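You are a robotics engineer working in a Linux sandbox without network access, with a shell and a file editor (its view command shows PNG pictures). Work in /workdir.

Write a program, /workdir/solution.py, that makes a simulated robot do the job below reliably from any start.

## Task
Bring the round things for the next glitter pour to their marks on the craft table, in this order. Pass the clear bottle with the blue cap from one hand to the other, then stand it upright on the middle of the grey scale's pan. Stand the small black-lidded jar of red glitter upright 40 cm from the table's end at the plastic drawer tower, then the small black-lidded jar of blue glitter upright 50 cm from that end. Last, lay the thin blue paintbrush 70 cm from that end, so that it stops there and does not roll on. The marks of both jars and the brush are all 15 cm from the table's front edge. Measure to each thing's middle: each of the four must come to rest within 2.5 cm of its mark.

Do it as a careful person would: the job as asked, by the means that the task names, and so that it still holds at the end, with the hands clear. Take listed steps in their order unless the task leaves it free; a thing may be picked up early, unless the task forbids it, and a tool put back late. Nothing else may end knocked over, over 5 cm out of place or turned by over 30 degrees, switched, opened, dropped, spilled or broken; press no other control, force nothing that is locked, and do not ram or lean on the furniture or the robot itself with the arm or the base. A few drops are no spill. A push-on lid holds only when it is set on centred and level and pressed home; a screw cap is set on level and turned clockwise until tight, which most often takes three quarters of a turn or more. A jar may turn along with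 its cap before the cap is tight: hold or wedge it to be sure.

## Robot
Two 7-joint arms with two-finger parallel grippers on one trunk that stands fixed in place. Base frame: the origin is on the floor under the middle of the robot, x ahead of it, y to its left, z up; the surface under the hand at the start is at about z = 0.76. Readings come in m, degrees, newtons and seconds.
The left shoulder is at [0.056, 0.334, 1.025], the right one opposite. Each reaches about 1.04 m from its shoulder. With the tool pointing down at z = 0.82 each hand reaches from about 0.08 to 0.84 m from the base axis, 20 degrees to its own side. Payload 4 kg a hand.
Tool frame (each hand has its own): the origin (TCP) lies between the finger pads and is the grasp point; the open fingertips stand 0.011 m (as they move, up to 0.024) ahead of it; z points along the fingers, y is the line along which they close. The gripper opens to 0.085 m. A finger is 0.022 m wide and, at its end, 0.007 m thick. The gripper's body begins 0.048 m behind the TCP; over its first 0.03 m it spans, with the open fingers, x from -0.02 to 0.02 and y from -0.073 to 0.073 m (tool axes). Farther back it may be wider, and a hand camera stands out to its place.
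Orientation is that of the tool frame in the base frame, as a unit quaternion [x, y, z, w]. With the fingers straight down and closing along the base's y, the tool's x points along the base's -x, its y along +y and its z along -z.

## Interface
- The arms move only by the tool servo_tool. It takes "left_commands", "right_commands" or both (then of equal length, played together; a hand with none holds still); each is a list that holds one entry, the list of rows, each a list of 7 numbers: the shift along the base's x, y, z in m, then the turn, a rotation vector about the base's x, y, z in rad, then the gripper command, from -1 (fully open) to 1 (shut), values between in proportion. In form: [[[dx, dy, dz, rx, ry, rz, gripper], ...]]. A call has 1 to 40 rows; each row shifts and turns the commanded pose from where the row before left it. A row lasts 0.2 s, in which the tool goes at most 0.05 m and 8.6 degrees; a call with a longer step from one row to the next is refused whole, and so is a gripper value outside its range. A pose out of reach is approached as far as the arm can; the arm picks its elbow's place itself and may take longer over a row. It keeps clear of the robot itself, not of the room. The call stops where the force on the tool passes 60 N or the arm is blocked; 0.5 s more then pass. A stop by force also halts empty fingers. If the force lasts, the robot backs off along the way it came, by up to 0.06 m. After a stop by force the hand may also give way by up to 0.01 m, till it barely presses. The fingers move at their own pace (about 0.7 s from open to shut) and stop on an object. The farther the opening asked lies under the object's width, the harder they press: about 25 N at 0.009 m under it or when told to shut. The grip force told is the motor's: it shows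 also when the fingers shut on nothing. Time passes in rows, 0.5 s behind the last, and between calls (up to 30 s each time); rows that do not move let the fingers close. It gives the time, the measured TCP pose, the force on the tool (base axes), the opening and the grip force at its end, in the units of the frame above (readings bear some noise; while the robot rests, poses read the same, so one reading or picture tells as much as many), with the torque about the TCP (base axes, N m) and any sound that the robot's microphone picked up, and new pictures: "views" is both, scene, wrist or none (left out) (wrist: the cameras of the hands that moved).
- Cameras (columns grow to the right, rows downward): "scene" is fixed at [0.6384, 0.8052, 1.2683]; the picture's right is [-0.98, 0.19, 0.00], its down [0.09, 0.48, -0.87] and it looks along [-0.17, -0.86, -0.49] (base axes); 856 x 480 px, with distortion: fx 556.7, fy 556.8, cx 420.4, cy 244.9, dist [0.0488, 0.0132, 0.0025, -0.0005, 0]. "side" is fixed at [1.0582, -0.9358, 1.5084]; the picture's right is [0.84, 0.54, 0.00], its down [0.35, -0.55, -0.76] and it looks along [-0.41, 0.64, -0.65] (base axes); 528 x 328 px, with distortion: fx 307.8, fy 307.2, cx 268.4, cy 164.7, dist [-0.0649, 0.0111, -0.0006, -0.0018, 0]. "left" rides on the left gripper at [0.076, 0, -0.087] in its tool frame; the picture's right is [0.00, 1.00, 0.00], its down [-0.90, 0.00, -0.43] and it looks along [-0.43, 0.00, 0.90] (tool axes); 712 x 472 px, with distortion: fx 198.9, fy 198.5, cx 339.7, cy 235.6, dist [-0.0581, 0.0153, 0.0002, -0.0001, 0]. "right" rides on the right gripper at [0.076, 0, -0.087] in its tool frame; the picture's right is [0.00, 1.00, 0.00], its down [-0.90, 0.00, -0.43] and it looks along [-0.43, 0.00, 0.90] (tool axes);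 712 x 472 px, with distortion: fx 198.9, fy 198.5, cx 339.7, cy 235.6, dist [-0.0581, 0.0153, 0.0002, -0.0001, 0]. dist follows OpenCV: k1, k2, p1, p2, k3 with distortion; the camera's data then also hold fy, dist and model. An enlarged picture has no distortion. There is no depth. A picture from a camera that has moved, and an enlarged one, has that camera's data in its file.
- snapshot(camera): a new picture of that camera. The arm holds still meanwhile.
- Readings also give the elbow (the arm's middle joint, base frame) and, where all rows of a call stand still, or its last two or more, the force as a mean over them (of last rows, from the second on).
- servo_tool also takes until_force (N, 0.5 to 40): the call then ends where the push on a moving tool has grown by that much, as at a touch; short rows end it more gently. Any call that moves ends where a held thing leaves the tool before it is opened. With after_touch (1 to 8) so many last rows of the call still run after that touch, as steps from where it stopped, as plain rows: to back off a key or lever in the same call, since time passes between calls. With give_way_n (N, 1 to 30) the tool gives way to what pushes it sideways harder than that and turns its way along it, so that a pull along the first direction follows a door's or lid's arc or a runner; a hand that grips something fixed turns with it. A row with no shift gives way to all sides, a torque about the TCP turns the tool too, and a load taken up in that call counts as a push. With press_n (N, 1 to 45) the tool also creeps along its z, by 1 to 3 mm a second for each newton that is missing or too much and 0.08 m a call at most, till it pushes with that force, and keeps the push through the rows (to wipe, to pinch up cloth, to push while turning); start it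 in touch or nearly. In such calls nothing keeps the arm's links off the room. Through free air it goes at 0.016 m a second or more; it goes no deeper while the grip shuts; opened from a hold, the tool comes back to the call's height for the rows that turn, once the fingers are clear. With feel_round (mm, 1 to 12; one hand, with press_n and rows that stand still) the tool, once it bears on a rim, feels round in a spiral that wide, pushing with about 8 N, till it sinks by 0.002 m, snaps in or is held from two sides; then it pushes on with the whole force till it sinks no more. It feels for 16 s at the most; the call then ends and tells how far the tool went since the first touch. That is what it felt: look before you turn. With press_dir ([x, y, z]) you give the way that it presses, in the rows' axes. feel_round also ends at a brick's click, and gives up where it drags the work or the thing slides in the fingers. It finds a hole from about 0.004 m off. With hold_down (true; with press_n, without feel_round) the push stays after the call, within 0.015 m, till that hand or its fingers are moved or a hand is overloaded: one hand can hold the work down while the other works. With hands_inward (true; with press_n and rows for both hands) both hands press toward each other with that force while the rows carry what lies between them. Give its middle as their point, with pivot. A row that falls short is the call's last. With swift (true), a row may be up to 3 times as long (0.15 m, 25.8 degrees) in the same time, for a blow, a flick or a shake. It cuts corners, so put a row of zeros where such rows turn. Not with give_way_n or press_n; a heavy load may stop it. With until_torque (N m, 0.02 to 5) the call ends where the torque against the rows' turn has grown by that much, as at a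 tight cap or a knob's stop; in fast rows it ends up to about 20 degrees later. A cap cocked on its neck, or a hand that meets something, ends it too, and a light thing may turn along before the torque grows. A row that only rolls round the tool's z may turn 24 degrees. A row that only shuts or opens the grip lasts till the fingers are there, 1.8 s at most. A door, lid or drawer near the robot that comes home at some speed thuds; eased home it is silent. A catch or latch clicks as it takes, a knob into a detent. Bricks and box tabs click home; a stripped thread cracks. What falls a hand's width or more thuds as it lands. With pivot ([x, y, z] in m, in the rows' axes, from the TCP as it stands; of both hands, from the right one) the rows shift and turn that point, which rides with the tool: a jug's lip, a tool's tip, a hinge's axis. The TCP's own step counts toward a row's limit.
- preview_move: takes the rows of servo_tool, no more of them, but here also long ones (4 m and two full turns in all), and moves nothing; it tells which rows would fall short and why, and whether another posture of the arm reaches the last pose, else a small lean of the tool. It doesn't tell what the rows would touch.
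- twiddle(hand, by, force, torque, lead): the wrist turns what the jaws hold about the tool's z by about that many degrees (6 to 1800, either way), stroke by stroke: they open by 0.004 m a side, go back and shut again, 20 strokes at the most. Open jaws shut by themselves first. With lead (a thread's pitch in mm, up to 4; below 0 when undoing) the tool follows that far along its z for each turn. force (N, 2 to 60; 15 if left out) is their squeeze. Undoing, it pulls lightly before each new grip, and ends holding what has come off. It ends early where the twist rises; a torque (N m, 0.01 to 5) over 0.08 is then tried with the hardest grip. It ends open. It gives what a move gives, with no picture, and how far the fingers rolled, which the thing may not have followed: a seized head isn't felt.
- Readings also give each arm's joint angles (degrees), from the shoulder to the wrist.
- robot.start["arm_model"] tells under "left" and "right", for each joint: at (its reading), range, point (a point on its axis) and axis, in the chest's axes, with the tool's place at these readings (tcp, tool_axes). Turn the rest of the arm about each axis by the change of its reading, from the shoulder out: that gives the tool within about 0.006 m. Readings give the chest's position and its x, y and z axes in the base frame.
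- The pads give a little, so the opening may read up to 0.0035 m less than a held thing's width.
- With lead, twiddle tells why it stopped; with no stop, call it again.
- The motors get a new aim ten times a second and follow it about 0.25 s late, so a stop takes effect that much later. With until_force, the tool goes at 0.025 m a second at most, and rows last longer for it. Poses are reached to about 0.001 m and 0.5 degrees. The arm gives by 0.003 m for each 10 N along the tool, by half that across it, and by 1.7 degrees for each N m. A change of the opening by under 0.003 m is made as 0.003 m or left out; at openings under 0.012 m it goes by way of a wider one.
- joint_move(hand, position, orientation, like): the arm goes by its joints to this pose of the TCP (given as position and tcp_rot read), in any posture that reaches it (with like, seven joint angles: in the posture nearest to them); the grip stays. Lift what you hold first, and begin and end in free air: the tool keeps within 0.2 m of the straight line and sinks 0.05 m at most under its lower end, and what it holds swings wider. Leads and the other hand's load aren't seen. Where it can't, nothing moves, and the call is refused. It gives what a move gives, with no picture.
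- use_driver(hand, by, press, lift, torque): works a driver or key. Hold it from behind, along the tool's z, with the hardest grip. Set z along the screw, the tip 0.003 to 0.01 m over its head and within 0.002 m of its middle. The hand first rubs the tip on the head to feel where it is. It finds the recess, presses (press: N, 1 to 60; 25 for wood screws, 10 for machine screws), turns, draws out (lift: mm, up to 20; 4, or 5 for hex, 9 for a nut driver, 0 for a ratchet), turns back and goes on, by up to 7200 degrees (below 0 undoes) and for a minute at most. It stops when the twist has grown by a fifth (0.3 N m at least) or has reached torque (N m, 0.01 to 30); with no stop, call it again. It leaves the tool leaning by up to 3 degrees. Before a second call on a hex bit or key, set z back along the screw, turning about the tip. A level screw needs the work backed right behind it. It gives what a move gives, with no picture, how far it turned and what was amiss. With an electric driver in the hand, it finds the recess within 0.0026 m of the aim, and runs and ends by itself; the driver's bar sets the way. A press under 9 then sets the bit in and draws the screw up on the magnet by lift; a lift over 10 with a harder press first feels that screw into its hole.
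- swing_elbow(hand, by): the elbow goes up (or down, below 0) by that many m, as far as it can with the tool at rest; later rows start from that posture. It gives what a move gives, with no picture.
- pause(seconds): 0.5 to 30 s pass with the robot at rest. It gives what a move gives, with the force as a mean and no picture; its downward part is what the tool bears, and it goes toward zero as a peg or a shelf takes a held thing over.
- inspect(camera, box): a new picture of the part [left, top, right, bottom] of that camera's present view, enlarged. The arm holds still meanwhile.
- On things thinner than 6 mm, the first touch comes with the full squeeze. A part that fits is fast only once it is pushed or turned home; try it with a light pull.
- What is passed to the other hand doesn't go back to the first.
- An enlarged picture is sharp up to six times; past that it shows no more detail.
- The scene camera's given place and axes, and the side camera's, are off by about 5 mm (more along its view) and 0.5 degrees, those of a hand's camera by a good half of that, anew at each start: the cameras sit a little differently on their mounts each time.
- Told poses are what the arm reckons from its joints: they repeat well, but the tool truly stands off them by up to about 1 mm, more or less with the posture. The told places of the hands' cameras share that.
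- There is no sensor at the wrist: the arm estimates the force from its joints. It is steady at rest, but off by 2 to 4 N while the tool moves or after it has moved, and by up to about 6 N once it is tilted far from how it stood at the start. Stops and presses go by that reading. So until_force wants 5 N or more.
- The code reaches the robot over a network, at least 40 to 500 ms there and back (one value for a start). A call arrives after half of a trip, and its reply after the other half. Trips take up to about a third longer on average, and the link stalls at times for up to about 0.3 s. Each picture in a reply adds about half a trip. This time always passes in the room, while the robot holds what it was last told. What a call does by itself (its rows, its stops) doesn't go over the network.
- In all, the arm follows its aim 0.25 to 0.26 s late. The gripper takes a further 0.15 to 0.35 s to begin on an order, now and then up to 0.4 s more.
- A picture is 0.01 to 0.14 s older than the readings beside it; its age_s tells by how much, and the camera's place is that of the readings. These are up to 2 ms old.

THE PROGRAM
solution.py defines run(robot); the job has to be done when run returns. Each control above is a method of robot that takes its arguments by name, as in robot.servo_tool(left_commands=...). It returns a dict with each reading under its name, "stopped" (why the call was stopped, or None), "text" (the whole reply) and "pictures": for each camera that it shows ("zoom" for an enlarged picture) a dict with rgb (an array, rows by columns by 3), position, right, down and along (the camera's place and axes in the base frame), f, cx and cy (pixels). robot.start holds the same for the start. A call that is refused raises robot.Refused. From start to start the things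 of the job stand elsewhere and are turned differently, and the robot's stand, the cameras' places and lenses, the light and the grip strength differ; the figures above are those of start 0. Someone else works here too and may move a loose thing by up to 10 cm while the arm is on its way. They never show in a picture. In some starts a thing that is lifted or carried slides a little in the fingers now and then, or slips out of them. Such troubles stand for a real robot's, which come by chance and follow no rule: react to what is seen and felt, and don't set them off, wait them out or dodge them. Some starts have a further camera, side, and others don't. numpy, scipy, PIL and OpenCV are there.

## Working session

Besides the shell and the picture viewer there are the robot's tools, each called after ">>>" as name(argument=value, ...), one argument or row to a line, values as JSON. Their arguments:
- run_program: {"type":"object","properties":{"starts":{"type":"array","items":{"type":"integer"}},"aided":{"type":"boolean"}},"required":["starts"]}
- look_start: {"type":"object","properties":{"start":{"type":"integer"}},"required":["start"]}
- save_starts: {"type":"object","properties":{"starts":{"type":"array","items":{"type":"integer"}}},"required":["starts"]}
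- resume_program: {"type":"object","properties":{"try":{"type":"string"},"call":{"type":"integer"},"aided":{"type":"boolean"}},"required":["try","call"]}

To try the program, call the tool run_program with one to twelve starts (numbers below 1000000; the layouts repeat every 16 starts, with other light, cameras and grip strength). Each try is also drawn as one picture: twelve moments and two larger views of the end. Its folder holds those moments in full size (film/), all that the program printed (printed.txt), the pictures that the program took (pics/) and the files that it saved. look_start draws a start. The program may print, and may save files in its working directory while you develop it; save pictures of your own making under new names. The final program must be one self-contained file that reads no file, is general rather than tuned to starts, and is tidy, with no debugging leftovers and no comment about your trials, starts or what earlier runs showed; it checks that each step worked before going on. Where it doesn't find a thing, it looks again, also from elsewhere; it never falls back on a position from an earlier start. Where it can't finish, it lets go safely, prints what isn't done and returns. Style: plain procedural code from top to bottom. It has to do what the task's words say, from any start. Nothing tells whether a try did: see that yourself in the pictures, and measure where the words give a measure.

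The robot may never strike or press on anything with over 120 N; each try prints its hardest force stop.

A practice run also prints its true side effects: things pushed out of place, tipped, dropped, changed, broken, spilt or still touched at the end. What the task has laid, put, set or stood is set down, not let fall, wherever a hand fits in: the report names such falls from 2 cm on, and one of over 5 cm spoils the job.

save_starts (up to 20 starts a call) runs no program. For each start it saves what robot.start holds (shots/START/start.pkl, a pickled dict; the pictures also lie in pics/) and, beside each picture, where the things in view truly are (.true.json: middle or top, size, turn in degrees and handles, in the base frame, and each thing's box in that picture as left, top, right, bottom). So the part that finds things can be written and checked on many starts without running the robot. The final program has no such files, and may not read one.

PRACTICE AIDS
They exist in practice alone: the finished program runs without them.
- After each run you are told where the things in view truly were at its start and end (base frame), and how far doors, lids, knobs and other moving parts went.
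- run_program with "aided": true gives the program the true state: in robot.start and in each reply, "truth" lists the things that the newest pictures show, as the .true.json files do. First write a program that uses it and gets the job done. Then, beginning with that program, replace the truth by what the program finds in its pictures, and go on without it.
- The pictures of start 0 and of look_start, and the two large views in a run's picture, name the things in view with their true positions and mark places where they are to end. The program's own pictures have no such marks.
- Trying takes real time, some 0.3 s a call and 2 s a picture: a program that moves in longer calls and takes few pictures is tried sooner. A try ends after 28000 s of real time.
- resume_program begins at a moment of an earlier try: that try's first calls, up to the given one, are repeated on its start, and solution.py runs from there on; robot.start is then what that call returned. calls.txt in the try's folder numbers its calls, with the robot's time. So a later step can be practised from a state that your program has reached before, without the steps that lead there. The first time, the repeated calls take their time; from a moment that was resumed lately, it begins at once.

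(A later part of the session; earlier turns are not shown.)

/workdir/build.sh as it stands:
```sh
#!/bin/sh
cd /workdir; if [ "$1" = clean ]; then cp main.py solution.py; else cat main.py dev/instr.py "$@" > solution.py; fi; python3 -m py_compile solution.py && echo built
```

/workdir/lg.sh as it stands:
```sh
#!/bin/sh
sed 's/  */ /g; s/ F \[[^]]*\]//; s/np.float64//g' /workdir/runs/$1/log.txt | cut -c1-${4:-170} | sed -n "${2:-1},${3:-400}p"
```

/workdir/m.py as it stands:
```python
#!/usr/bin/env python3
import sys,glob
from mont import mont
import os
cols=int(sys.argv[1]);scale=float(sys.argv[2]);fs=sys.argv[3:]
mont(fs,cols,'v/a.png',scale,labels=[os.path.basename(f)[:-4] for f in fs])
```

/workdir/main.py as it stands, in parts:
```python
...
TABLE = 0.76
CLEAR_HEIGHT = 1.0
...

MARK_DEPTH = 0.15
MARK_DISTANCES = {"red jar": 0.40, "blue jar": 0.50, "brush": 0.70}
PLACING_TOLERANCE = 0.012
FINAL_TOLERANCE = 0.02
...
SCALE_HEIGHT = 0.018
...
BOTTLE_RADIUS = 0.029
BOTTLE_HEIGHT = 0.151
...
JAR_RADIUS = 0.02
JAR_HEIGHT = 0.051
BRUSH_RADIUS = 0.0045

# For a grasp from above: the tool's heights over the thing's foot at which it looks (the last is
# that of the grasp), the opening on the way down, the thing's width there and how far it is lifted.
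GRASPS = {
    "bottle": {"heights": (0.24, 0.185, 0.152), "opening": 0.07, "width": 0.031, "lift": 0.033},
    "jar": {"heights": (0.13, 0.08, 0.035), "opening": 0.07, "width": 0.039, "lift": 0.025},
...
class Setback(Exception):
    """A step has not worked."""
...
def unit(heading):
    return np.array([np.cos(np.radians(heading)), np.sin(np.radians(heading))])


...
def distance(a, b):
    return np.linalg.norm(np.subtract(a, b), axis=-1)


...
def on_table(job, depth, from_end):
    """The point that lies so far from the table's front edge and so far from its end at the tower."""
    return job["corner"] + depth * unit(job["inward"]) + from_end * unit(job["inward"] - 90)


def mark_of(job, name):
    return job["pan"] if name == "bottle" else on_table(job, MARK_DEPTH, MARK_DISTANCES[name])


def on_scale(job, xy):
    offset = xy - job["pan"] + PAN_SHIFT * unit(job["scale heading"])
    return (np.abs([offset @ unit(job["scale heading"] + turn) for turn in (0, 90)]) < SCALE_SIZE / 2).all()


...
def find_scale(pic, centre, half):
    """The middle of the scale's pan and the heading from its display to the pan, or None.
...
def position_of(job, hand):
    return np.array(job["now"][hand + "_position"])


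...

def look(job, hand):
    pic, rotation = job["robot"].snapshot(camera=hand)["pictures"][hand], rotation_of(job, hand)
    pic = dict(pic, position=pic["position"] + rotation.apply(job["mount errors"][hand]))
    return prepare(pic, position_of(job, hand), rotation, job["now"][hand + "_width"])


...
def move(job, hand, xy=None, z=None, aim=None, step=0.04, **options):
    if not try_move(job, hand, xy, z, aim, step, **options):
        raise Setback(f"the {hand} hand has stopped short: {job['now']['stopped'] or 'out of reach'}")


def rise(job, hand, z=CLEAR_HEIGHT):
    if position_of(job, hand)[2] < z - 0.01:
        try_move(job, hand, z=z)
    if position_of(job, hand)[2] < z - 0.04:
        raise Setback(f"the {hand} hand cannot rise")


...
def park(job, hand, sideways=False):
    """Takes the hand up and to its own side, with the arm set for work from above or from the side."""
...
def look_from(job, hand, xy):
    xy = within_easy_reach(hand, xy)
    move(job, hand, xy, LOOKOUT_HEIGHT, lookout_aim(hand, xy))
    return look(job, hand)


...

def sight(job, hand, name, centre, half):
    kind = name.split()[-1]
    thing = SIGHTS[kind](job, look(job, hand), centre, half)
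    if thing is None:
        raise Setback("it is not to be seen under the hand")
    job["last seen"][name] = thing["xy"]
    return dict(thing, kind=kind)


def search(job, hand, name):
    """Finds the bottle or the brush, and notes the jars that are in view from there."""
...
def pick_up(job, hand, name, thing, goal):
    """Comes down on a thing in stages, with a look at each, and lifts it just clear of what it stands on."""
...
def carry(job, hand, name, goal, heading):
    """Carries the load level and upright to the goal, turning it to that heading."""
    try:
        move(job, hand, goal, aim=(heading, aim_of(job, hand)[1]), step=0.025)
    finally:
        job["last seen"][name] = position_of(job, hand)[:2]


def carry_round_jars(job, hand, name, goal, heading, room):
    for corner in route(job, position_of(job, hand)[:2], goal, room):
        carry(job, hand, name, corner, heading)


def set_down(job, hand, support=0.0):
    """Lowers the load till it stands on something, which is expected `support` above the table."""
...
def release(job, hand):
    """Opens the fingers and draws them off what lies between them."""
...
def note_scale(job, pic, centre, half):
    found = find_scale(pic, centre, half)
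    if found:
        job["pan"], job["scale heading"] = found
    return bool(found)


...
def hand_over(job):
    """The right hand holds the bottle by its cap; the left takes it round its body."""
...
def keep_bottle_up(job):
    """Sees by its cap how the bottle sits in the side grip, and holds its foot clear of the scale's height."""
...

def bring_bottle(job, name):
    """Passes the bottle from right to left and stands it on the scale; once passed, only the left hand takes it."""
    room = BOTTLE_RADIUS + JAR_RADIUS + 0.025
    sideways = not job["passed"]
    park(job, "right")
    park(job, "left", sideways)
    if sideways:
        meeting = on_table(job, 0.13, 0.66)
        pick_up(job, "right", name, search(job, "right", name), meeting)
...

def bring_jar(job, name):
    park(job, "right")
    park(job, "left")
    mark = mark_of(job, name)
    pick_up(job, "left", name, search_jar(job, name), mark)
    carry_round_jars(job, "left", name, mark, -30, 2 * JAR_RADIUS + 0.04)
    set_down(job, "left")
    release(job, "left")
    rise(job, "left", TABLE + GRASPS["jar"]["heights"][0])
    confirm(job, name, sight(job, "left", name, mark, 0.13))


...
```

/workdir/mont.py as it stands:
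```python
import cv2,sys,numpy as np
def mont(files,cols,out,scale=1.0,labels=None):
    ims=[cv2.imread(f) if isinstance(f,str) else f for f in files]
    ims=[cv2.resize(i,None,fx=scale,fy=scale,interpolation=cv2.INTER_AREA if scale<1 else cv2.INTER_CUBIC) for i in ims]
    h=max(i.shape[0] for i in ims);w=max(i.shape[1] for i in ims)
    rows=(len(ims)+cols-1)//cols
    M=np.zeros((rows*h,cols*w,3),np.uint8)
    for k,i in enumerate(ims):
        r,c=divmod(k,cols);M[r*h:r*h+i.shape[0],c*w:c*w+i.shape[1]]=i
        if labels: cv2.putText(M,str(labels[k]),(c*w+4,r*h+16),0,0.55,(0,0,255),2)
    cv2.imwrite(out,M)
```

>>> run_program(
  starts=[3,4,12,1],
  aided=true,
)

```text
start 3: the program ran to its end; ended at 347 s after 200 calls; force stops 0; side effects: none; picture: runs/014_start3/film.png
truly, at the start (base frame, m): resin bottle middle [0.448, -0.201, 0.834], turned -164.0 degrees; kitchen scale pan top [0.813, 0.32, 0.778], turned -90.0 degrees; red glitter jar middle [0.67, 0.13, 0.784], turned -90.0 degrees; table front strip top [0.54, -0.15, 0.76], turned -90.0 degrees; blue glitter jar middle [0.67, 0.02, 0.784], turned -90.0 degrees; art brush middle [0.578, -0.195, 0.765], turned -90.0 degrees; lid middle [0.448, -0.201, 0.903], turned -164.0 degrees; lid middle [0.62, 0.44, 0.806], turned -90.0 degrees; silver glitter jar middle [0.62, 0.44, 0.784], turned -90.0 degrees; lid middle [0.67, 0.13, 0.806], turned -90.0 degrees; kitchen scale tare button middle [0.709, 0.265, 0.779], slid to -0.0 (shut 0.0, open 0.002); lid middle [0.67, 0.02, 0.806], turned -90.0 degrees; stir stick middle [0.534, 0.582, 0.761], turned -94.0 degrees; stir stick middle [0.566, 0.59, 0.761], turned -89.0 degrees; stir stick middle [0.598, 0.582, 0.761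], turned -92.0 degrees; mixing cup middle [0.75, 0.5, 0.803], turned -90.0 degrees
truly, at the end (base frame, m): resin bottle middle [0.818, 0.321, 0.852], turned -4.0 degrees; kitchen scale pan top [0.813, 0.32, 0.778], turned -90.0 degrees; red glitter jar middle [0.56, 0.351, 0.784], turned -101.0 degrees; table front strip top [0.54, -0.15, 0.76], turned -90.0 degrees; blue glitter jar middle [0.558, 0.252, 0.784], turned -93.0 degrees; art brush middle [0.56, 0.046, 0.765], turned -90.0 degrees; lid middle [0.56, 0.351, 0.806], turned -101.0 degrees; lid middle [0.558, 0.252, 0.806], turned -93.0 degrees; lid middle [0.62, 0.44, 0.806], turned -90.0 degrees; silver glitter jar middle [0.62, 0.44, 0.784], turned -90.0 degrees; lid middle [0.818, 0.321, 0.921], turned -4.0 degrees; stir stick middle [0.534, 0.582, 0.761], turned -94.0 degrees; kitchen scale tare button middle [0.709, 0.265, 0.779], slid to -0.0 (shut 0.0, open 0.002); stir stick middle [0.566, 0.59, 0.761], turned -89.0 degrees; stir stick middle [0.598, 0.582, 0.761], turned -92.0 degrees; mixing cup middle [0.75, 0.5, 0.803], turned -90.0 degrees
truly, parts that move: kitchen scale tare button slides from 0 (shut) to 2 (open) mm: -0 at the start, -0 to -0 on the way, -0 at the end; timer dial turns from 0 (shut) to 355 (open) degrees: 0 at the start, 0 to 0 on the way, 0 at the end; letter mould left edge turns from 0 (shut) to 80 (open) degrees: 0 at the start, 0 to 0 on the way, 0 at the end; letter mould right edge turns from 0 (shut) to 80 (open) degrees: 0 at the start, 0 to 0 on the way, 0 at the end; charm mould right edge turns from 0 (shut) to 80 (open) degrees: -0 at the start, -0 to -0 on the way, -0 at the end; charm mould left edge turns from 0 (shut) to 80 (open) degrees: 0 at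 the start, 0 to 0 on the way, 0 at the end
put bottle [0.51 0.2 ]
put brush [ 0.61 -0.33]
The bottle is 7 mm from its mark.
The red jar is 2 mm from its mark.
The blue jar is 2 mm from its mark.
The brush is 1 mm from its mark.
All four things are at their marks.

start 4: the program ran to its end; ended at 529 s after 243 calls; force stops 0; side effects: resin bottle tipped; picture: runs/014_start4/film.png
truly, at the start (base frame, m): resin bottle middle [0.406, -0.238, 0.834], turned -59.0 degrees; kitchen scale pan top [0.713, 0.22, 0.778], turned -90.0 degrees; red glitter jar middle [0.57, 0.03, 0.784], turned -90.0 degrees; table front strip top [0.44, -0.25, 0.76], turned -90.0 degrees; blue glitter jar middle [0.57, -0.08, 0.784], turned -90.0 degrees; art brush middle [0.498, -0.312, 0.765], turned -90.0 degrees; lid middle [0.406, -0.238, 0.903], turned -59.0 degrees; lid middle [0.52, 0.34, 0.806], turned -90.0 degrees; kitchen scale tare button middle [0.609, 0.165, 0.779], slid to -0.0 (shut 0.0, open 0.002); silver glitter jar middle [0.52, 0.34, 0.784], turned -90.0 degrees; lid middle [0.57, 0.03, 0.806], turned -90.0 degrees; kitchen scale middle [0.695, 0.22, 0.769], turned -90.0 degrees; mixing cup middle [0.65, 0.4, 0.803], turned -90.0 degrees; lid middle [0.57, -0.08, 0.806], turned -90.0 degrees; stir stick middle [0.498, 0.482, 0.761], turned -92.0 degrees; stir stick middle [0.434, 0.482, 0.761], turned -94.0 degrees
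truly, at the end (base frame, m): resin bottle middle [0.21, -0.349, 0.029], turned 26.0 degrees; kitchen scale pan top [0.713, 0.22, 0.778], turned -90.0 degrees; red glitter jar middle [0.57, 0.03, 0.784], turned -90.0 degrees; table front strip top [0.44, -0.25, 0.76], turned -90.0 degrees; blue glitter jar middle [0.57, -0.08, 0.784], turned -90.0 degrees; art brush middle [0.35, -0.069, 0.765], turned -80.0 degrees; lid middle [0.52, 0.34, 0.806], turned -90.0 degrees; silver glitter jar middle [0.52, 0.34, 0.784], turned -90.0 degrees; mixing cup middle [0.65, 0.4, 0.803], turned -90.0 degrees; stir stick middle [0.498, 0.482, 0.761], turned -92.0 degrees; stir stick middle [0.434, 0.482, 0.761], turned -94.0 degrees; stir stick middle [0.466, 0.49, 0.761], turned -89.0 degrees; stir stick middle [0.53, 0.49, 0.761], turned -87.0 degrees; timer dial middle [0.365, 0.59, 0.808], turned to 0.0 degrees (shut 0.0, open 355.0); kitchen scale tare button middle [0.609, 0.165, 0.779], slid to -0.0 (shut 0.0, open 0.002); green silicone cup middle [0.64, 0.55, 0.788], turned -90.0 degrees
truly, parts that move: kitchen scale tare button slides from 0 (shut) to 2 (open) mm: -0 at the start, -0 to -0 on the way, -0 at the end; timer dial turns from 0 (shut) to 355 (open) degrees: 0 at the start, 0 to 0 on the way, 0 at the end; letter mould left edge turns from 0 (shut) to 80 (open) degrees: 0 at the start, 0 to 0 on the way, 0 at the end; charm mould right edge turns from 0 (shut) to 80 (open) degrees: -0 at the start, -0 to -0 on the way, -0 at the end; charm mould left edge turns from 0 (shut) to 80 (open) degrees: 0 at the start, 0 to 0 on the way, 0 at the end; letter mould right edge turns from 0 (shut) to 80 (open) degrees: 0 at the start, 0 to 0 on the way, 0 at the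 end
put brush [ 0.349 -0.066]
prelude it is nowhere to be seen
prelude it is nowhere to be seen
prelude it is nowhere to be seen
Setback with the bottle: it is nowhere to be seen.
Setback with the bottle: it is nowhere to be seen.
Setback with the bottle: it is nowhere to be seen.
Setback with the bottle: it is nowhere to be seen.
Setback with the bottle: it is nowhere to be seen.
Setback with the bottle: it is nowhere to be seen.
Not done: bottle, red jar, blue jar, brush.

start 12: the program ran to its end; ended at 335 s after 199 calls; force stops 0; side effects: none; picture: runs/014_start12/film.png
truly, at the start (base frame, m): resin bottle middle [0.659, -0.169, 0.834], turned 87.0 degrees; kitchen scale pan top [0.813, 0.22, 0.778], turned -90.0 degrees; red glitter jar middle [0.67, 0.03, 0.784], turned -90.0 degrees; table front strip top [0.54, -0.25, 0.76], turned -90.0 degrees; blue glitter jar middle [0.67, -0.08, 0.784], turned -90.0 degrees; art brush middle [0.576, -0.314, 0.765], turned -90.0 degrees; lid middle [0.62, 0.34, 0.806], turned -90.0 degrees; silver glitter jar middle [0.62, 0.34, 0.784], turned -90.0 degrees; lid middle [0.67, 0.03, 0.806], turned -90.0 degrees; kitchen scale tare button middle [0.709, 0.165, 0.779], slid to -0.0 (shut 0.0, open 0.002); kitchen scale middle [0.795, 0.22, 0.769], turned -90.0 degrees; lid middle [0.67, -0.08, 0.806], turned -90.0 degrees; mixing cup middle [0.75, 0.4, 0.803], turned -90.0 degrees; stir stick middle [0.534, 0.482, 0.761], turned -94.0 degrees; stir stick middle [0.598, 0.482, 0.761], turned -92.0 degrees; stir stick middle [0.566, 0.49, 0.761], turned -89.0 degrees
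truly, at the end (base frame, m): resin bottle middle [0.815, 0.22, 0.852], turned -108.0 degrees; kitchen scale pan top [0.813, 0.22, 0.778], turned -90.0 degrees; red glitter jar middle [0.558, 0.253, 0.784], turned -94.0 degrees; table front strip top [0.54, -0.25, 0.76], turned -90.0 degrees; blue glitter jar middle [0.559, 0.152, 0.784], turned -86.0 degrees; art brush middle [0.559, -0.048, 0.765], turned -90.0 degrees; lid middle [0.558, 0.253, 0.806], turned -94.0 degrees; lid middle [0.62, 0.34, 0.806], turned -90.0 degrees; silver glitter jar middle [0.62, 0.34, 0.784], turned -90.0 degrees; stir stick middle [0.534, 0.482, 0.761], turned -94.0 degrees; lid middle [0.559, 0.152, 0.806], turned -86.0 degrees; timer dial middle [0.465, 0.59, 0.808], turned to 0.0 degrees (shut 0.0, open 355.0); stir stick middle [0.566, 0.49, 0.761], turned -89.0 degrees; stir stick middle [0.598, 0.482, 0.761], turned -92.0 degrees; kitchen timer middle [0.465, 0.59, 0.777], turned -90.0 degrees; stir stick middle [0.63, 0.49, 0.761], turned -87.0 degrees
truly, parts that move: kitchen scale tare button slides from 0 (shut) to 2 (open) mm: -0 at the start, -0 to -0 on the way, -0 at the end; timer dial turns from 0 (shut) to 355 (open) degrees: 0 at the start, 0 to 0 on the way, 0 at the end; letter mould left edge turns from 0 (shut) to 80 (open) degrees: 0 at the start, 0 to 0 on the way, 0 at the end; charm mould right edge turns from 0 (shut) to 80 (open) degrees: -0 at the start, -0 to -0 on the way, -0 at the end; charm mould left edge turns from 0 (shut) to 80 (open) degrees: 0 at the start, 0 to 0 on the way, 0 at the end; letter mould right edge turns from 0 (shut) to 80 (open) degrees: 0 at the start, 0 to 0 on the way, 0 at the end
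put brush [ 0.529 -0.208]
put bottle [ 0.648 -0.428]
The bottle is 4 mm from its mark.
The red jar is 1 mm from its mark.
The blue jar is 1 mm from its mark.
The brush is 1 mm from its mark.
All four things are at their marks.

start 1: the program ran to its end; ended at 334 s after 219 calls; force stops 0; side effects: none; picture: runs/014_start1/film.png
truly, at the start (base frame, m): resin bottle middle [0.491, -0.306, 0.834], turned -145.0 degrees; kitchen scale pan top [0.713, 0.32, 0.778], turned -90.0 degrees; red glitter jar middle [0.57, 0.13, 0.784], turned -90.0 degrees; table front strip top [0.44, -0.15, 0.76], turned -90.0 degrees; blue glitter jar middle [0.57, 0.02, 0.784], turned -90.0 degrees; art brush middle [0.42, -0.228, 0.765], turned -90.0 degrees; kitchen scale tare button middle [0.609, 0.265, 0.779], slid to -0.0 (shut 0.0, open 0.002); lid middle [0.57, 0.13, 0.806], turned -90.0 degrees; lid middle [0.52, 0.44, 0.806], turned -90.0 degrees; lid middle [0.491, -0.306, 0.903], turned -145.0 degrees; kitchen scale middle [0.695, 0.32, 0.769], turned -90.0 degrees; silver glitter jar middle [0.52, 0.44, 0.784], turned -90.0 degrees; lid middle [0.57, 0.02, 0.806], turned -90.0 degrees; letter mould left edge middle [0.693, 0.116, 0.765], turned to 0.0 degrees (shut 0.0, open 80.0); mixing cup middle [0.65, 0.5, 0.803], turned -90.0 degrees; lid middle [0.87, 0.22, 0.903], turned -90.0 degrees
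truly, at the end (base frame, m): resin bottle middle [0.712, 0.317, 0.852], turned 31.0 degrees; kitchen scale pan top [0.713, 0.32, 0.778], turned -90.0 degrees; red glitter jar middle [0.457, 0.353, 0.784], turned -98.0 degrees; table front strip top [0.44, -0.15, 0.76], turned -90.0 degrees; blue glitter jar middle [0.458, 0.254, 0.784], turned -89.0 degrees; art brush middle [0.458, 0.051, 0.765], turned -90.0 degrees; lid middle [0.457, 0.353, 0.806], turned -98.0 degrees; lid middle [0.52, 0.44, 0.806], turned -90.0 degrees; lid middle [0.458, 0.254, 0.806], turned -89.0 degrees; lid middle [0.712, 0.317, 0.921], turned 31.0 degrees; silver glitter jar middle [0.52, 0.44, 0.784], turned -90.0 degrees; kitchen scale tare button middle [0.609, 0.265, 0.779], slid to -0.0 (shut 0.0, open 0.002); mixing cup middle [0.65, 0.5, 0.803], turned -90.0 degrees; coaster mould middle [0.65, -0.435, 0.768], turned -90.0 degrees; kitchen scale middle [0.695, 0.32, 0.769], turned -90.0 degrees; stir stick middle [0.498, 0.582, 0.761], turned -92.0 degrees
truly, parts that move: kitchen scale tare button slides from 0 (shut) to 2 (open) mm: -0 at the start, -0 to -0 on the way, -0 at the end; letter mould left edge turns from 0 (shut) to 80 (open) degrees: 0 at the start, 0 to 0 on the way, 0 at the end; timer dial turns from 0 (shut) to 355 (open) degrees: 0 at the start, 0 to 0 on the way, 0 at the end; letter mould right edge turns from 0 (shut) to 80 (open) degrees: 0 at the start, 0 to 0 on the way, 0 at the end; charm mould right edge turns from 0 (shut) to 80 (open) degrees: -0 at the start, -0 to -0 on the way, -0 at the end; charm mould left edge turns from 0 (shut) to 80 (open) degrees: 0 at the start, 0 to 0 on the way, 0 at the end
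put bottle [0.348 0.132]
put red jar [0.508 0.052]
put brush [ 0.388 -0.268]
The bottle is 4 mm from its mark.
The red jar is 0 mm from its mark.
The blue jar is 1 mm from its mark.
The brush is 1 mm from its mark.
All four things are at their marks.
```

```bash
cd /workdir && ./lg.sh 014_start4 1 400 140 | sed 's/ j \[[^]]*\]//' | grep -n -m1 -A6 "set_opening right.*w 0.008" ; ls runs/014_start4/pics/*right.png | sed -n 3,9p; python3 m.py 3 0.55 $(ls runs/014_start4/pics/*right.png | sed -n '4p;6p;8p')
```

```text
37:46.4 set_opening right [ 0.498 -0.31 0.786] [90. 90.] w 0.0084 
38-47.5 move right [ 0.498 -0.31 0.806] [90. 90.] w 0.0084 
39-50.5 move right [ 0.349 -0.066 0.806] [100. 90.] w 0.0084 
40-52.4 move SHORT right [ 0.35 -0.066 0.786] [100. 90.] w 0.0084 stopped in row 6 (right hand): the force on the t
41-53.9 set_opening right [ 0.35 -0.066 0.786] [100. 90.] w 0.0384 
42-55.4 move right [ 0.349 -0.067 0.846] [100. 90.] w 0.0384 
43-56.9 move right [ 0.35 -0.067 1.001] [100. 90.] w 0.0384 
runs/014_start4/pics/011_right.png
runs/014_start4/pics/025_right.png
runs/014_start4/pics/032_right.png
runs/014_start4/pics/034_right.png
runs/014_start4/pics/036_right.png
runs/014_start4/pics/051_right.png
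runs/014_start4/pics/054_right.png
```

View /workdir/v/a.png

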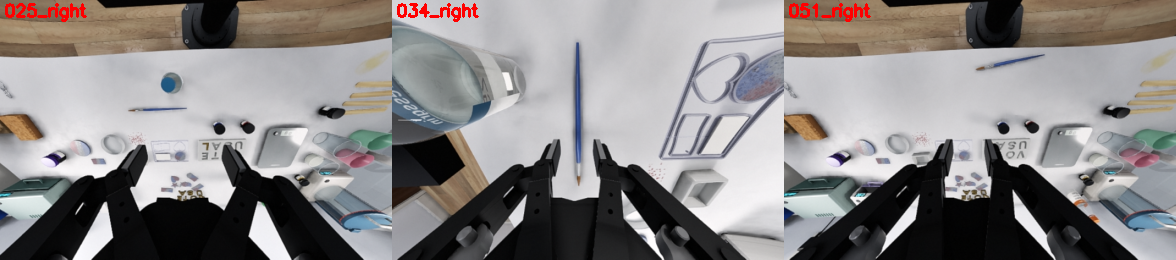

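```bash
cd /workdir && cat > dev/f2.py <<'EOF'

_FAULTS = {
 (0.659,-0.169): [('offset','bottle','left',0,(-0.02,0.018)), ('offset','blue jar','left',None,(0.0,0.035))],
 (0.491,-0.306): [('offset','red jar','left',None,(0.03,0.0)), ('offset','brush','right',None,(-0.04,0.0))],
}
_confirm0, _skipped = confirm, set()
def confirm(job, name, thing):
    if name in _skipped: return _confirm0(job, name, thing)
    _skipped.add(name); print('(first confirm skipped)', name)
EOF
./build.sh dev/fault.py dev/f2.py; python3 -m pyflakes main.py 2>&1 | head; awk 'length>120' main.py | wc -l; wc -l main.py
```

```text
built
python3.13: No module named pyflakes
0
819 main.py
```

>>> run_program(
  starts=[12,1],
  aided=true,
)

```text
start 12: the program ran to its end; ended at 328 s after 196 calls; force stops 0; side effects: none; picture: runs/015_start12/film.png
truly, at the start (base frame, m): resin bottle middle [0.659, -0.169, 0.834], turned 87.0 degrees; kitchen scale pan top [0.813, 0.22, 0.778], turned -90.0 degrees; red glitter jar middle [0.67, 0.03, 0.784], turned -90.0 degrees; table front strip top [0.54, -0.25, 0.76], turned -90.0 degrees; blue glitter jar middle [0.67, -0.08, 0.784], turned -90.0 degrees; art brush middle [0.576, -0.314, 0.765], turned -90.0 degrees; lid middle [0.62, 0.34, 0.806], turned -90.0 degrees; silver glitter jar middle [0.62, 0.34, 0.784], turned -90.0 degrees; lid middle [0.67, 0.03, 0.806], turned -90.0 degrees; kitchen scale tare button middle [0.709, 0.165, 0.779], slid to -0.0 (shut 0.0, open 0.002); kitchen scale middle [0.795, 0.22, 0.769], turned -90.0 degrees; lid middle [0.67, -0.08, 0.806], turned -90.0 degrees; mixing cup middle [0.75, 0.4, 0.803], turned -90.0 degrees; stir stick middle [0.534, 0.482, 0.761], turned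 -94.0 degrees; stir stick middle [0.598, 0.482, 0.761], turned -92.0 degrees; stir stick middle [0.566, 0.49, 0.761], turned -89.0 degrees
truly, at the end (base frame, m): resin bottle middle [0.811, 0.219, 0.852], turned -100.0 degrees; kitchen scale pan top [0.813, 0.22, 0.778], turned -90.0 degrees; red glitter jar middle [0.559, 0.254, 0.784], turned -92.0 degrees; table front strip top [0.54, -0.25, 0.76], turned -90.0 degrees; blue glitter jar middle [0.559, 0.153, 0.784], turned -70.0 degrees; art brush middle [0.56, -0.049, 0.765], turned -91.0 degrees; lid middle [0.559, 0.254, 0.806], turned -92.0 degrees; lid middle [0.62, 0.34, 0.806], turned -90.0 degrees; silver glitter jar middle [0.62, 0.34, 0.784], turned -90.0 degrees; stir stick middle [0.534, 0.482, 0.761], turned -94.0 degrees; lid middle [0.559, 0.153, 0.806], turned -70.0 degrees; timer dial middle [0.465, 0.59, 0.808], turned to 0.0 degrees (shut 0.0, open 355.0); stir stick middle [0.566, 0.49, 0.761], turned -89.0 degrees; stir stick middle [0.598, 0.482, 0.761], turned -92.0 degrees; kitchen timer middle [0.465, 0.59, 0.777], turned -90.0 degrees; stir stick middle [0.63, 0.49, 0.761], turned -87.0 degrees
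truly, parts that move: kitchen scale tare button slides from 0 (shut) to 2 (open) mm: -0 at the start, -0 to -0 on the way, -0 at the end; timer dial turns from 0 (shut) to 355 (open) degrees: 0 at the start, 0 to 0 on the way, 0 at the end; letter mould left edge turns from 0 (shut) to 80 (open) degrees: 0 at the start, 0 to 0 on the way, 0 at the end; charm mould left edge turns from 0 (shut) to 80 (open) degrees: 0 at the start, 0 to 0 on the way, 0 at the end; letter mould right edge turns from 0 (shut) to 80 (open) degrees: 0 at the start, 0 to 0 on the way, 0 at the end; charm mould right edge turns from 0 (shut) to 80 (open) degrees: -0 at the start, -0 to -0 on the way, -0 at the end
faults [('offset', 'bottle', 'left', 0, (-0.02, 0.018)), ('offset', 'blue jar', 'left', None, (0.0, 0.035))]
(first confirm skipped) bottle
(first confirm skipped) red jar
(first confirm skipped) blue jar
(first confirm skipped) brush
The bottle is 0 mm from its mark.
The blue jar is 1 mm from its mark.
All four things are at their marks.

start 1: the program ran to its end; ended at 286 s after 193 calls; force stops 0; side effects: none; picture: runs/015_start1/film.png
truly, at the start (base frame, m): resin bottle middle [0.491, -0.306, 0.834], turned -145.0 degrees; kitchen scale pan top [0.713, 0.32, 0.778], turned -90.0 degrees; red glitter jar middle [0.57, 0.13, 0.784], turned -90.0 degrees; table front strip top [0.44, -0.15, 0.76], turned -90.0 degrees; blue glitter jar middle [0.57, 0.02, 0.784], turned -90.0 degrees; art brush middle [0.42, -0.228, 0.765], turned -90.0 degrees; kitchen scale tare button middle [0.609, 0.265, 0.779], slid to -0.0 (shut 0.0, open 0.002); lid middle [0.57, 0.13, 0.806], turned -90.0 degrees; lid middle [0.52, 0.44, 0.806], turned -90.0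 degrees; lid middle [0.491, -0.306, 0.903], turned -145.0 degrees; kitchen scale middle [0.695, 0.32, 0.769], turned -90.0 degrees; silver glitter jar middle [0.52, 0.44, 0.784], turned -90.0 degrees; lid middle [0.57, 0.02, 0.806], turned -90.0 degrees; letter mould left edge middle [0.693, 0.116, 0.765], turned to 0.0 degrees (shut 0.0, open 80.0); mixing cup middle [0.65, 0.5, 0.803], turned -90.0 degrees; lid middle [0.87, 0.22, 0.903], turned -90.0 degrees
truly, at the end (base frame, m): resin bottle middle [0.717, 0.317, 0.852], turned 31.0 degrees; kitchen scale pan top [0.713, 0.32, 0.778], turned -90.0 degrees; red glitter jar middle [0.457, 0.352, 0.784], turned -130.0 degrees; table front strip top [0.44, -0.15, 0.76], turned -90.0 degrees; blue glitter jar middle [0.456, 0.253, 0.784], turned -88.0 degrees; art brush middle [0.458, 0.051, 0.765], turned -90.0 degrees; lid middle [0.457, 0.352, 0.806], turned -130.0 degrees; lid middle [0.52, 0.44, 0.806], turned -90.0 degrees; lid middle [0.456, 0.253, 0.806], turned -88.0 degrees; lid middle [0.717, 0.317, 0.921], turned 31.0 degrees; silver glitter jar middle [0.52, 0.44, 0.784], turned -90.0 degrees; kitchen scale tare button middle [0.609, 0.265, 0.779], slid to -0.0 (shut 0.0, open 0.002); mixing cup middle [0.65, 0.5, 0.803], turned -90.0 degrees; coaster mould middle [0.65, -0.435, 0.768], turned -90.0 degrees; kitchen scale middle [0.695, 0.32, 0.769], turned -90.0 degrees; stir stick middle [0.498, 0.582, 0.761], turned -92.0 degrees
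truly, parts that move: kitchen scale tare button slides from 0 (shut) to 2 (open) mm: -0 at the start, -0 to -0 on the way, -0 at the end; letter mould left edge turns from 0 (shut) to 80 (open) degrees: 0 at the start, 0 to 0 on the way, 0 at the end; timer dial turns from 0 (shut) to 355 (open) degrees: 0 at the start, 0 to 0 on the way, 0 at the end; letter mould right edge turns from 0 (shut) to 80 (open) degrees: 0 at the start, 0 to 0 on the way, 0 at the end; charm mould right edge turns from 0 (shut) to 80 (open) degrees: -0 at the start, -0 to -0 on the way, -0 at the end; charm mould left edge turns from 0 (shut) to 80 (open) degrees: 0 at the start, 0 to 0 on the way, 0 at the end
faults [('offset', 'red jar', 'left', None, (0.03, 0.0)), ('offset', 'brush', 'right', None, (-0.04, 0.0))]
(first confirm skipped) bottle
(first confirm skipped) red jar
(first confirm skipped) blue jar
(first confirm skipped) brush
The red jar is 1 mm from its mark.
The brush is 1 mm from its mark.
All four things are at their marks.
```

```bash
cd /workdir && python3 - <<'EOF'
s=open('main.py').read()
def rep(a,b):
    global s
    assert s.count(a)==1,(s.count(a),a)
    s=s.replace(a,b)
a=s.index('def bring_bottle(job, name):'); b=s.index('def bring_jar(job, name):')
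s=s[:a]+'''def carry_to_pan(job, sideways):
    """Sees with the free hand that the scale is still there, and brings the bottle in over its display."""
    if not on_scale(job, position_of(job, "left")[:2]):
        scale = find_scale(look_from(job, "right", on_table(job, 0.16, 0.88)), job["pan"], 0.13)
        if scale and distance(scale[0], job["pan"]) > 0.03:
            job["pan"], job["scale heading"] = scale
        way = unit(job["scale heading"])
        carry_round_jars(job, "left", "bottle", job["pan"] - 0.2 * way, -55, BOTTLE_ROOM)
        for short, heading in ((0.14, -38), (0.08, -22)):
            if sideways:
                keep_bottle_up(job)
            carry(job, "left", "bottle", job["pan"] - short * way, heading)
    carry(job, "left", "bottle", job["pan"], 0)


def bring_bottle(job, name):
    """Passes the bottle from right to left and stands it on the scale; once passed, only the left hand takes it."""
    sideways = not job["passed"]
    park(job, "right")
    park(job, "left", sideways)
    if sideways:
        meeting = on_table(job, *MEETING_PLACE)
        pick_up(job, "right", name, search(job, "right", name), meeting)
        carry_round_jars(job, "right", name, meeting, 105, BOTTLE_ROOM)
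        hand_over(job)
    else:
        pick_up(job, "left", name, search(job, "left", name), job["pan"])
    carry_to_pan(job, sideways)
    set_down(job, "left", SCALE_HEIGHT)
    release(job, "left")

    rise(job, "left", TABLE + SCALE_HEIGHT + BOTTLE_HEIGHT + 0.04)
    move(job, "left", job["pan"] - [0.1, 0], CLEAR_HEIGHT, (0, 50))
    if not note_scale(job, look(job, "left"), job["pan"], 0.06):
        raise Setback("the scale is not to be seen under it")
    confirm(job, name, sight(job, "left", name, job["pan"], 0.13))


'''+s[b:]
rep('''def bring_jar(job, name):
''','''def bring_jar(job, name):
    """Stands a jar on its mark with the left hand, and sees that it is there."""
''')
rep('mark, -30, 2 * JAR_RADIUS + 0.04)','mark, -30, JAR_ROOM)')
rep('''BRUSH_RADIUS = 0.0045
''','''BRUSH_RADIUS = 0.0045

# How far a carried thing's middle stays from that of a standing jar.
BOTTLE_ROOM = BOTTLE_RADIUS + JAR_RADIUS + 0.025
JAR_ROOM = 2 * JAR_RADIUS + 0.04
''')
rep('''MARK_DEPTH = 0.15
MARK_DISTANCES = {"red jar": 0.40, "blue jar": 0.50, "brush": 0.70}
''','''# Places on the table: how far from its front edge, and how far from its end at the tower.
MARKS = {"red jar": (0.15, 0.40), "blue jar": (0.15, 0.50), "brush": (0.15, 0.70)}
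MEETING_PLACE = (0.13, 0.66)

''')
rep('on_table(job, MARK_DEPTH, MARK_DISTANCES[name])','on_table(job, *MARKS[name])')
rep('''def look(job, hand):
''','''def look(job, hand):
    """A new picture of that hand's camera, with the camera's place corrected."""
''')
rep('''def sight(job, hand, name, centre, half):
''','''def sight(job, hand, name, centre, half):
    """Finds the thing again in a new picture, near where it is expected."""
''')
rep('''def confirm(job, name, thing):
''','''def confirm(job, name, thing):
    """Checks that the thing, as seen after its release, is at its mark."""
''')
open('main.py','w').write(s)
EOF
./build.sh clean && cmp main.py solution.py && python3 - <<'EOF'
import ast,re,builtins
src=open('/workdir/solution.py').read(); t=ast.parse(src)
top=[n.name for n in t.body if isinstance(n,(ast.FunctionDef,ast.ClassDef))]+[x.id for n in t.body if isinstance(n,ast.Assign) for x in n.targets]
print('unused:',[n for n in top if len(re.findall(r'\b'+n+r'\b',src))<2])
for f in t.body:
    if isinstance(f,ast.FunctionDef):
        loads={n.id for n in ast.walk(f) if isinstance(n,ast.Name) and isinstance(n.ctx,ast.Load)}
        st={n.id for n in ast.walk(f) if isinstance(n,ast.Name) and isinstance(n.ctx,ast.Store)}|{a.arg for n in ast.walk(f) if isinstance(n,ast.arguments) for a in n.args+([n.vararg] if n.vararg else [])+([n.kwarg] if n.kwarg else [])}|{n.name for n in ast.walk(f) if isinstance(n,(ast.FunctionDef,ast.ExceptHandler)) and n is not f}
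        if st-loads-{'_'}: print(f.name,'unused',st-loads-{'_'})
        und=loads-st-set(top)-set(dir(builtins))-{'np','cv2','ndimage','Rotation'}
        if und: print(f.name,'undefined',und)
print(max(map(len,src.splitlines())), re.findall(r'open\(|truth|pickle',src))
EOF
md5sum solution.py
```

```text
built
unused: ['run']
sight_brush unused {'job'}
119 []
988a9fec778d6a6b18842adc9c4d9a18  solution.py
```

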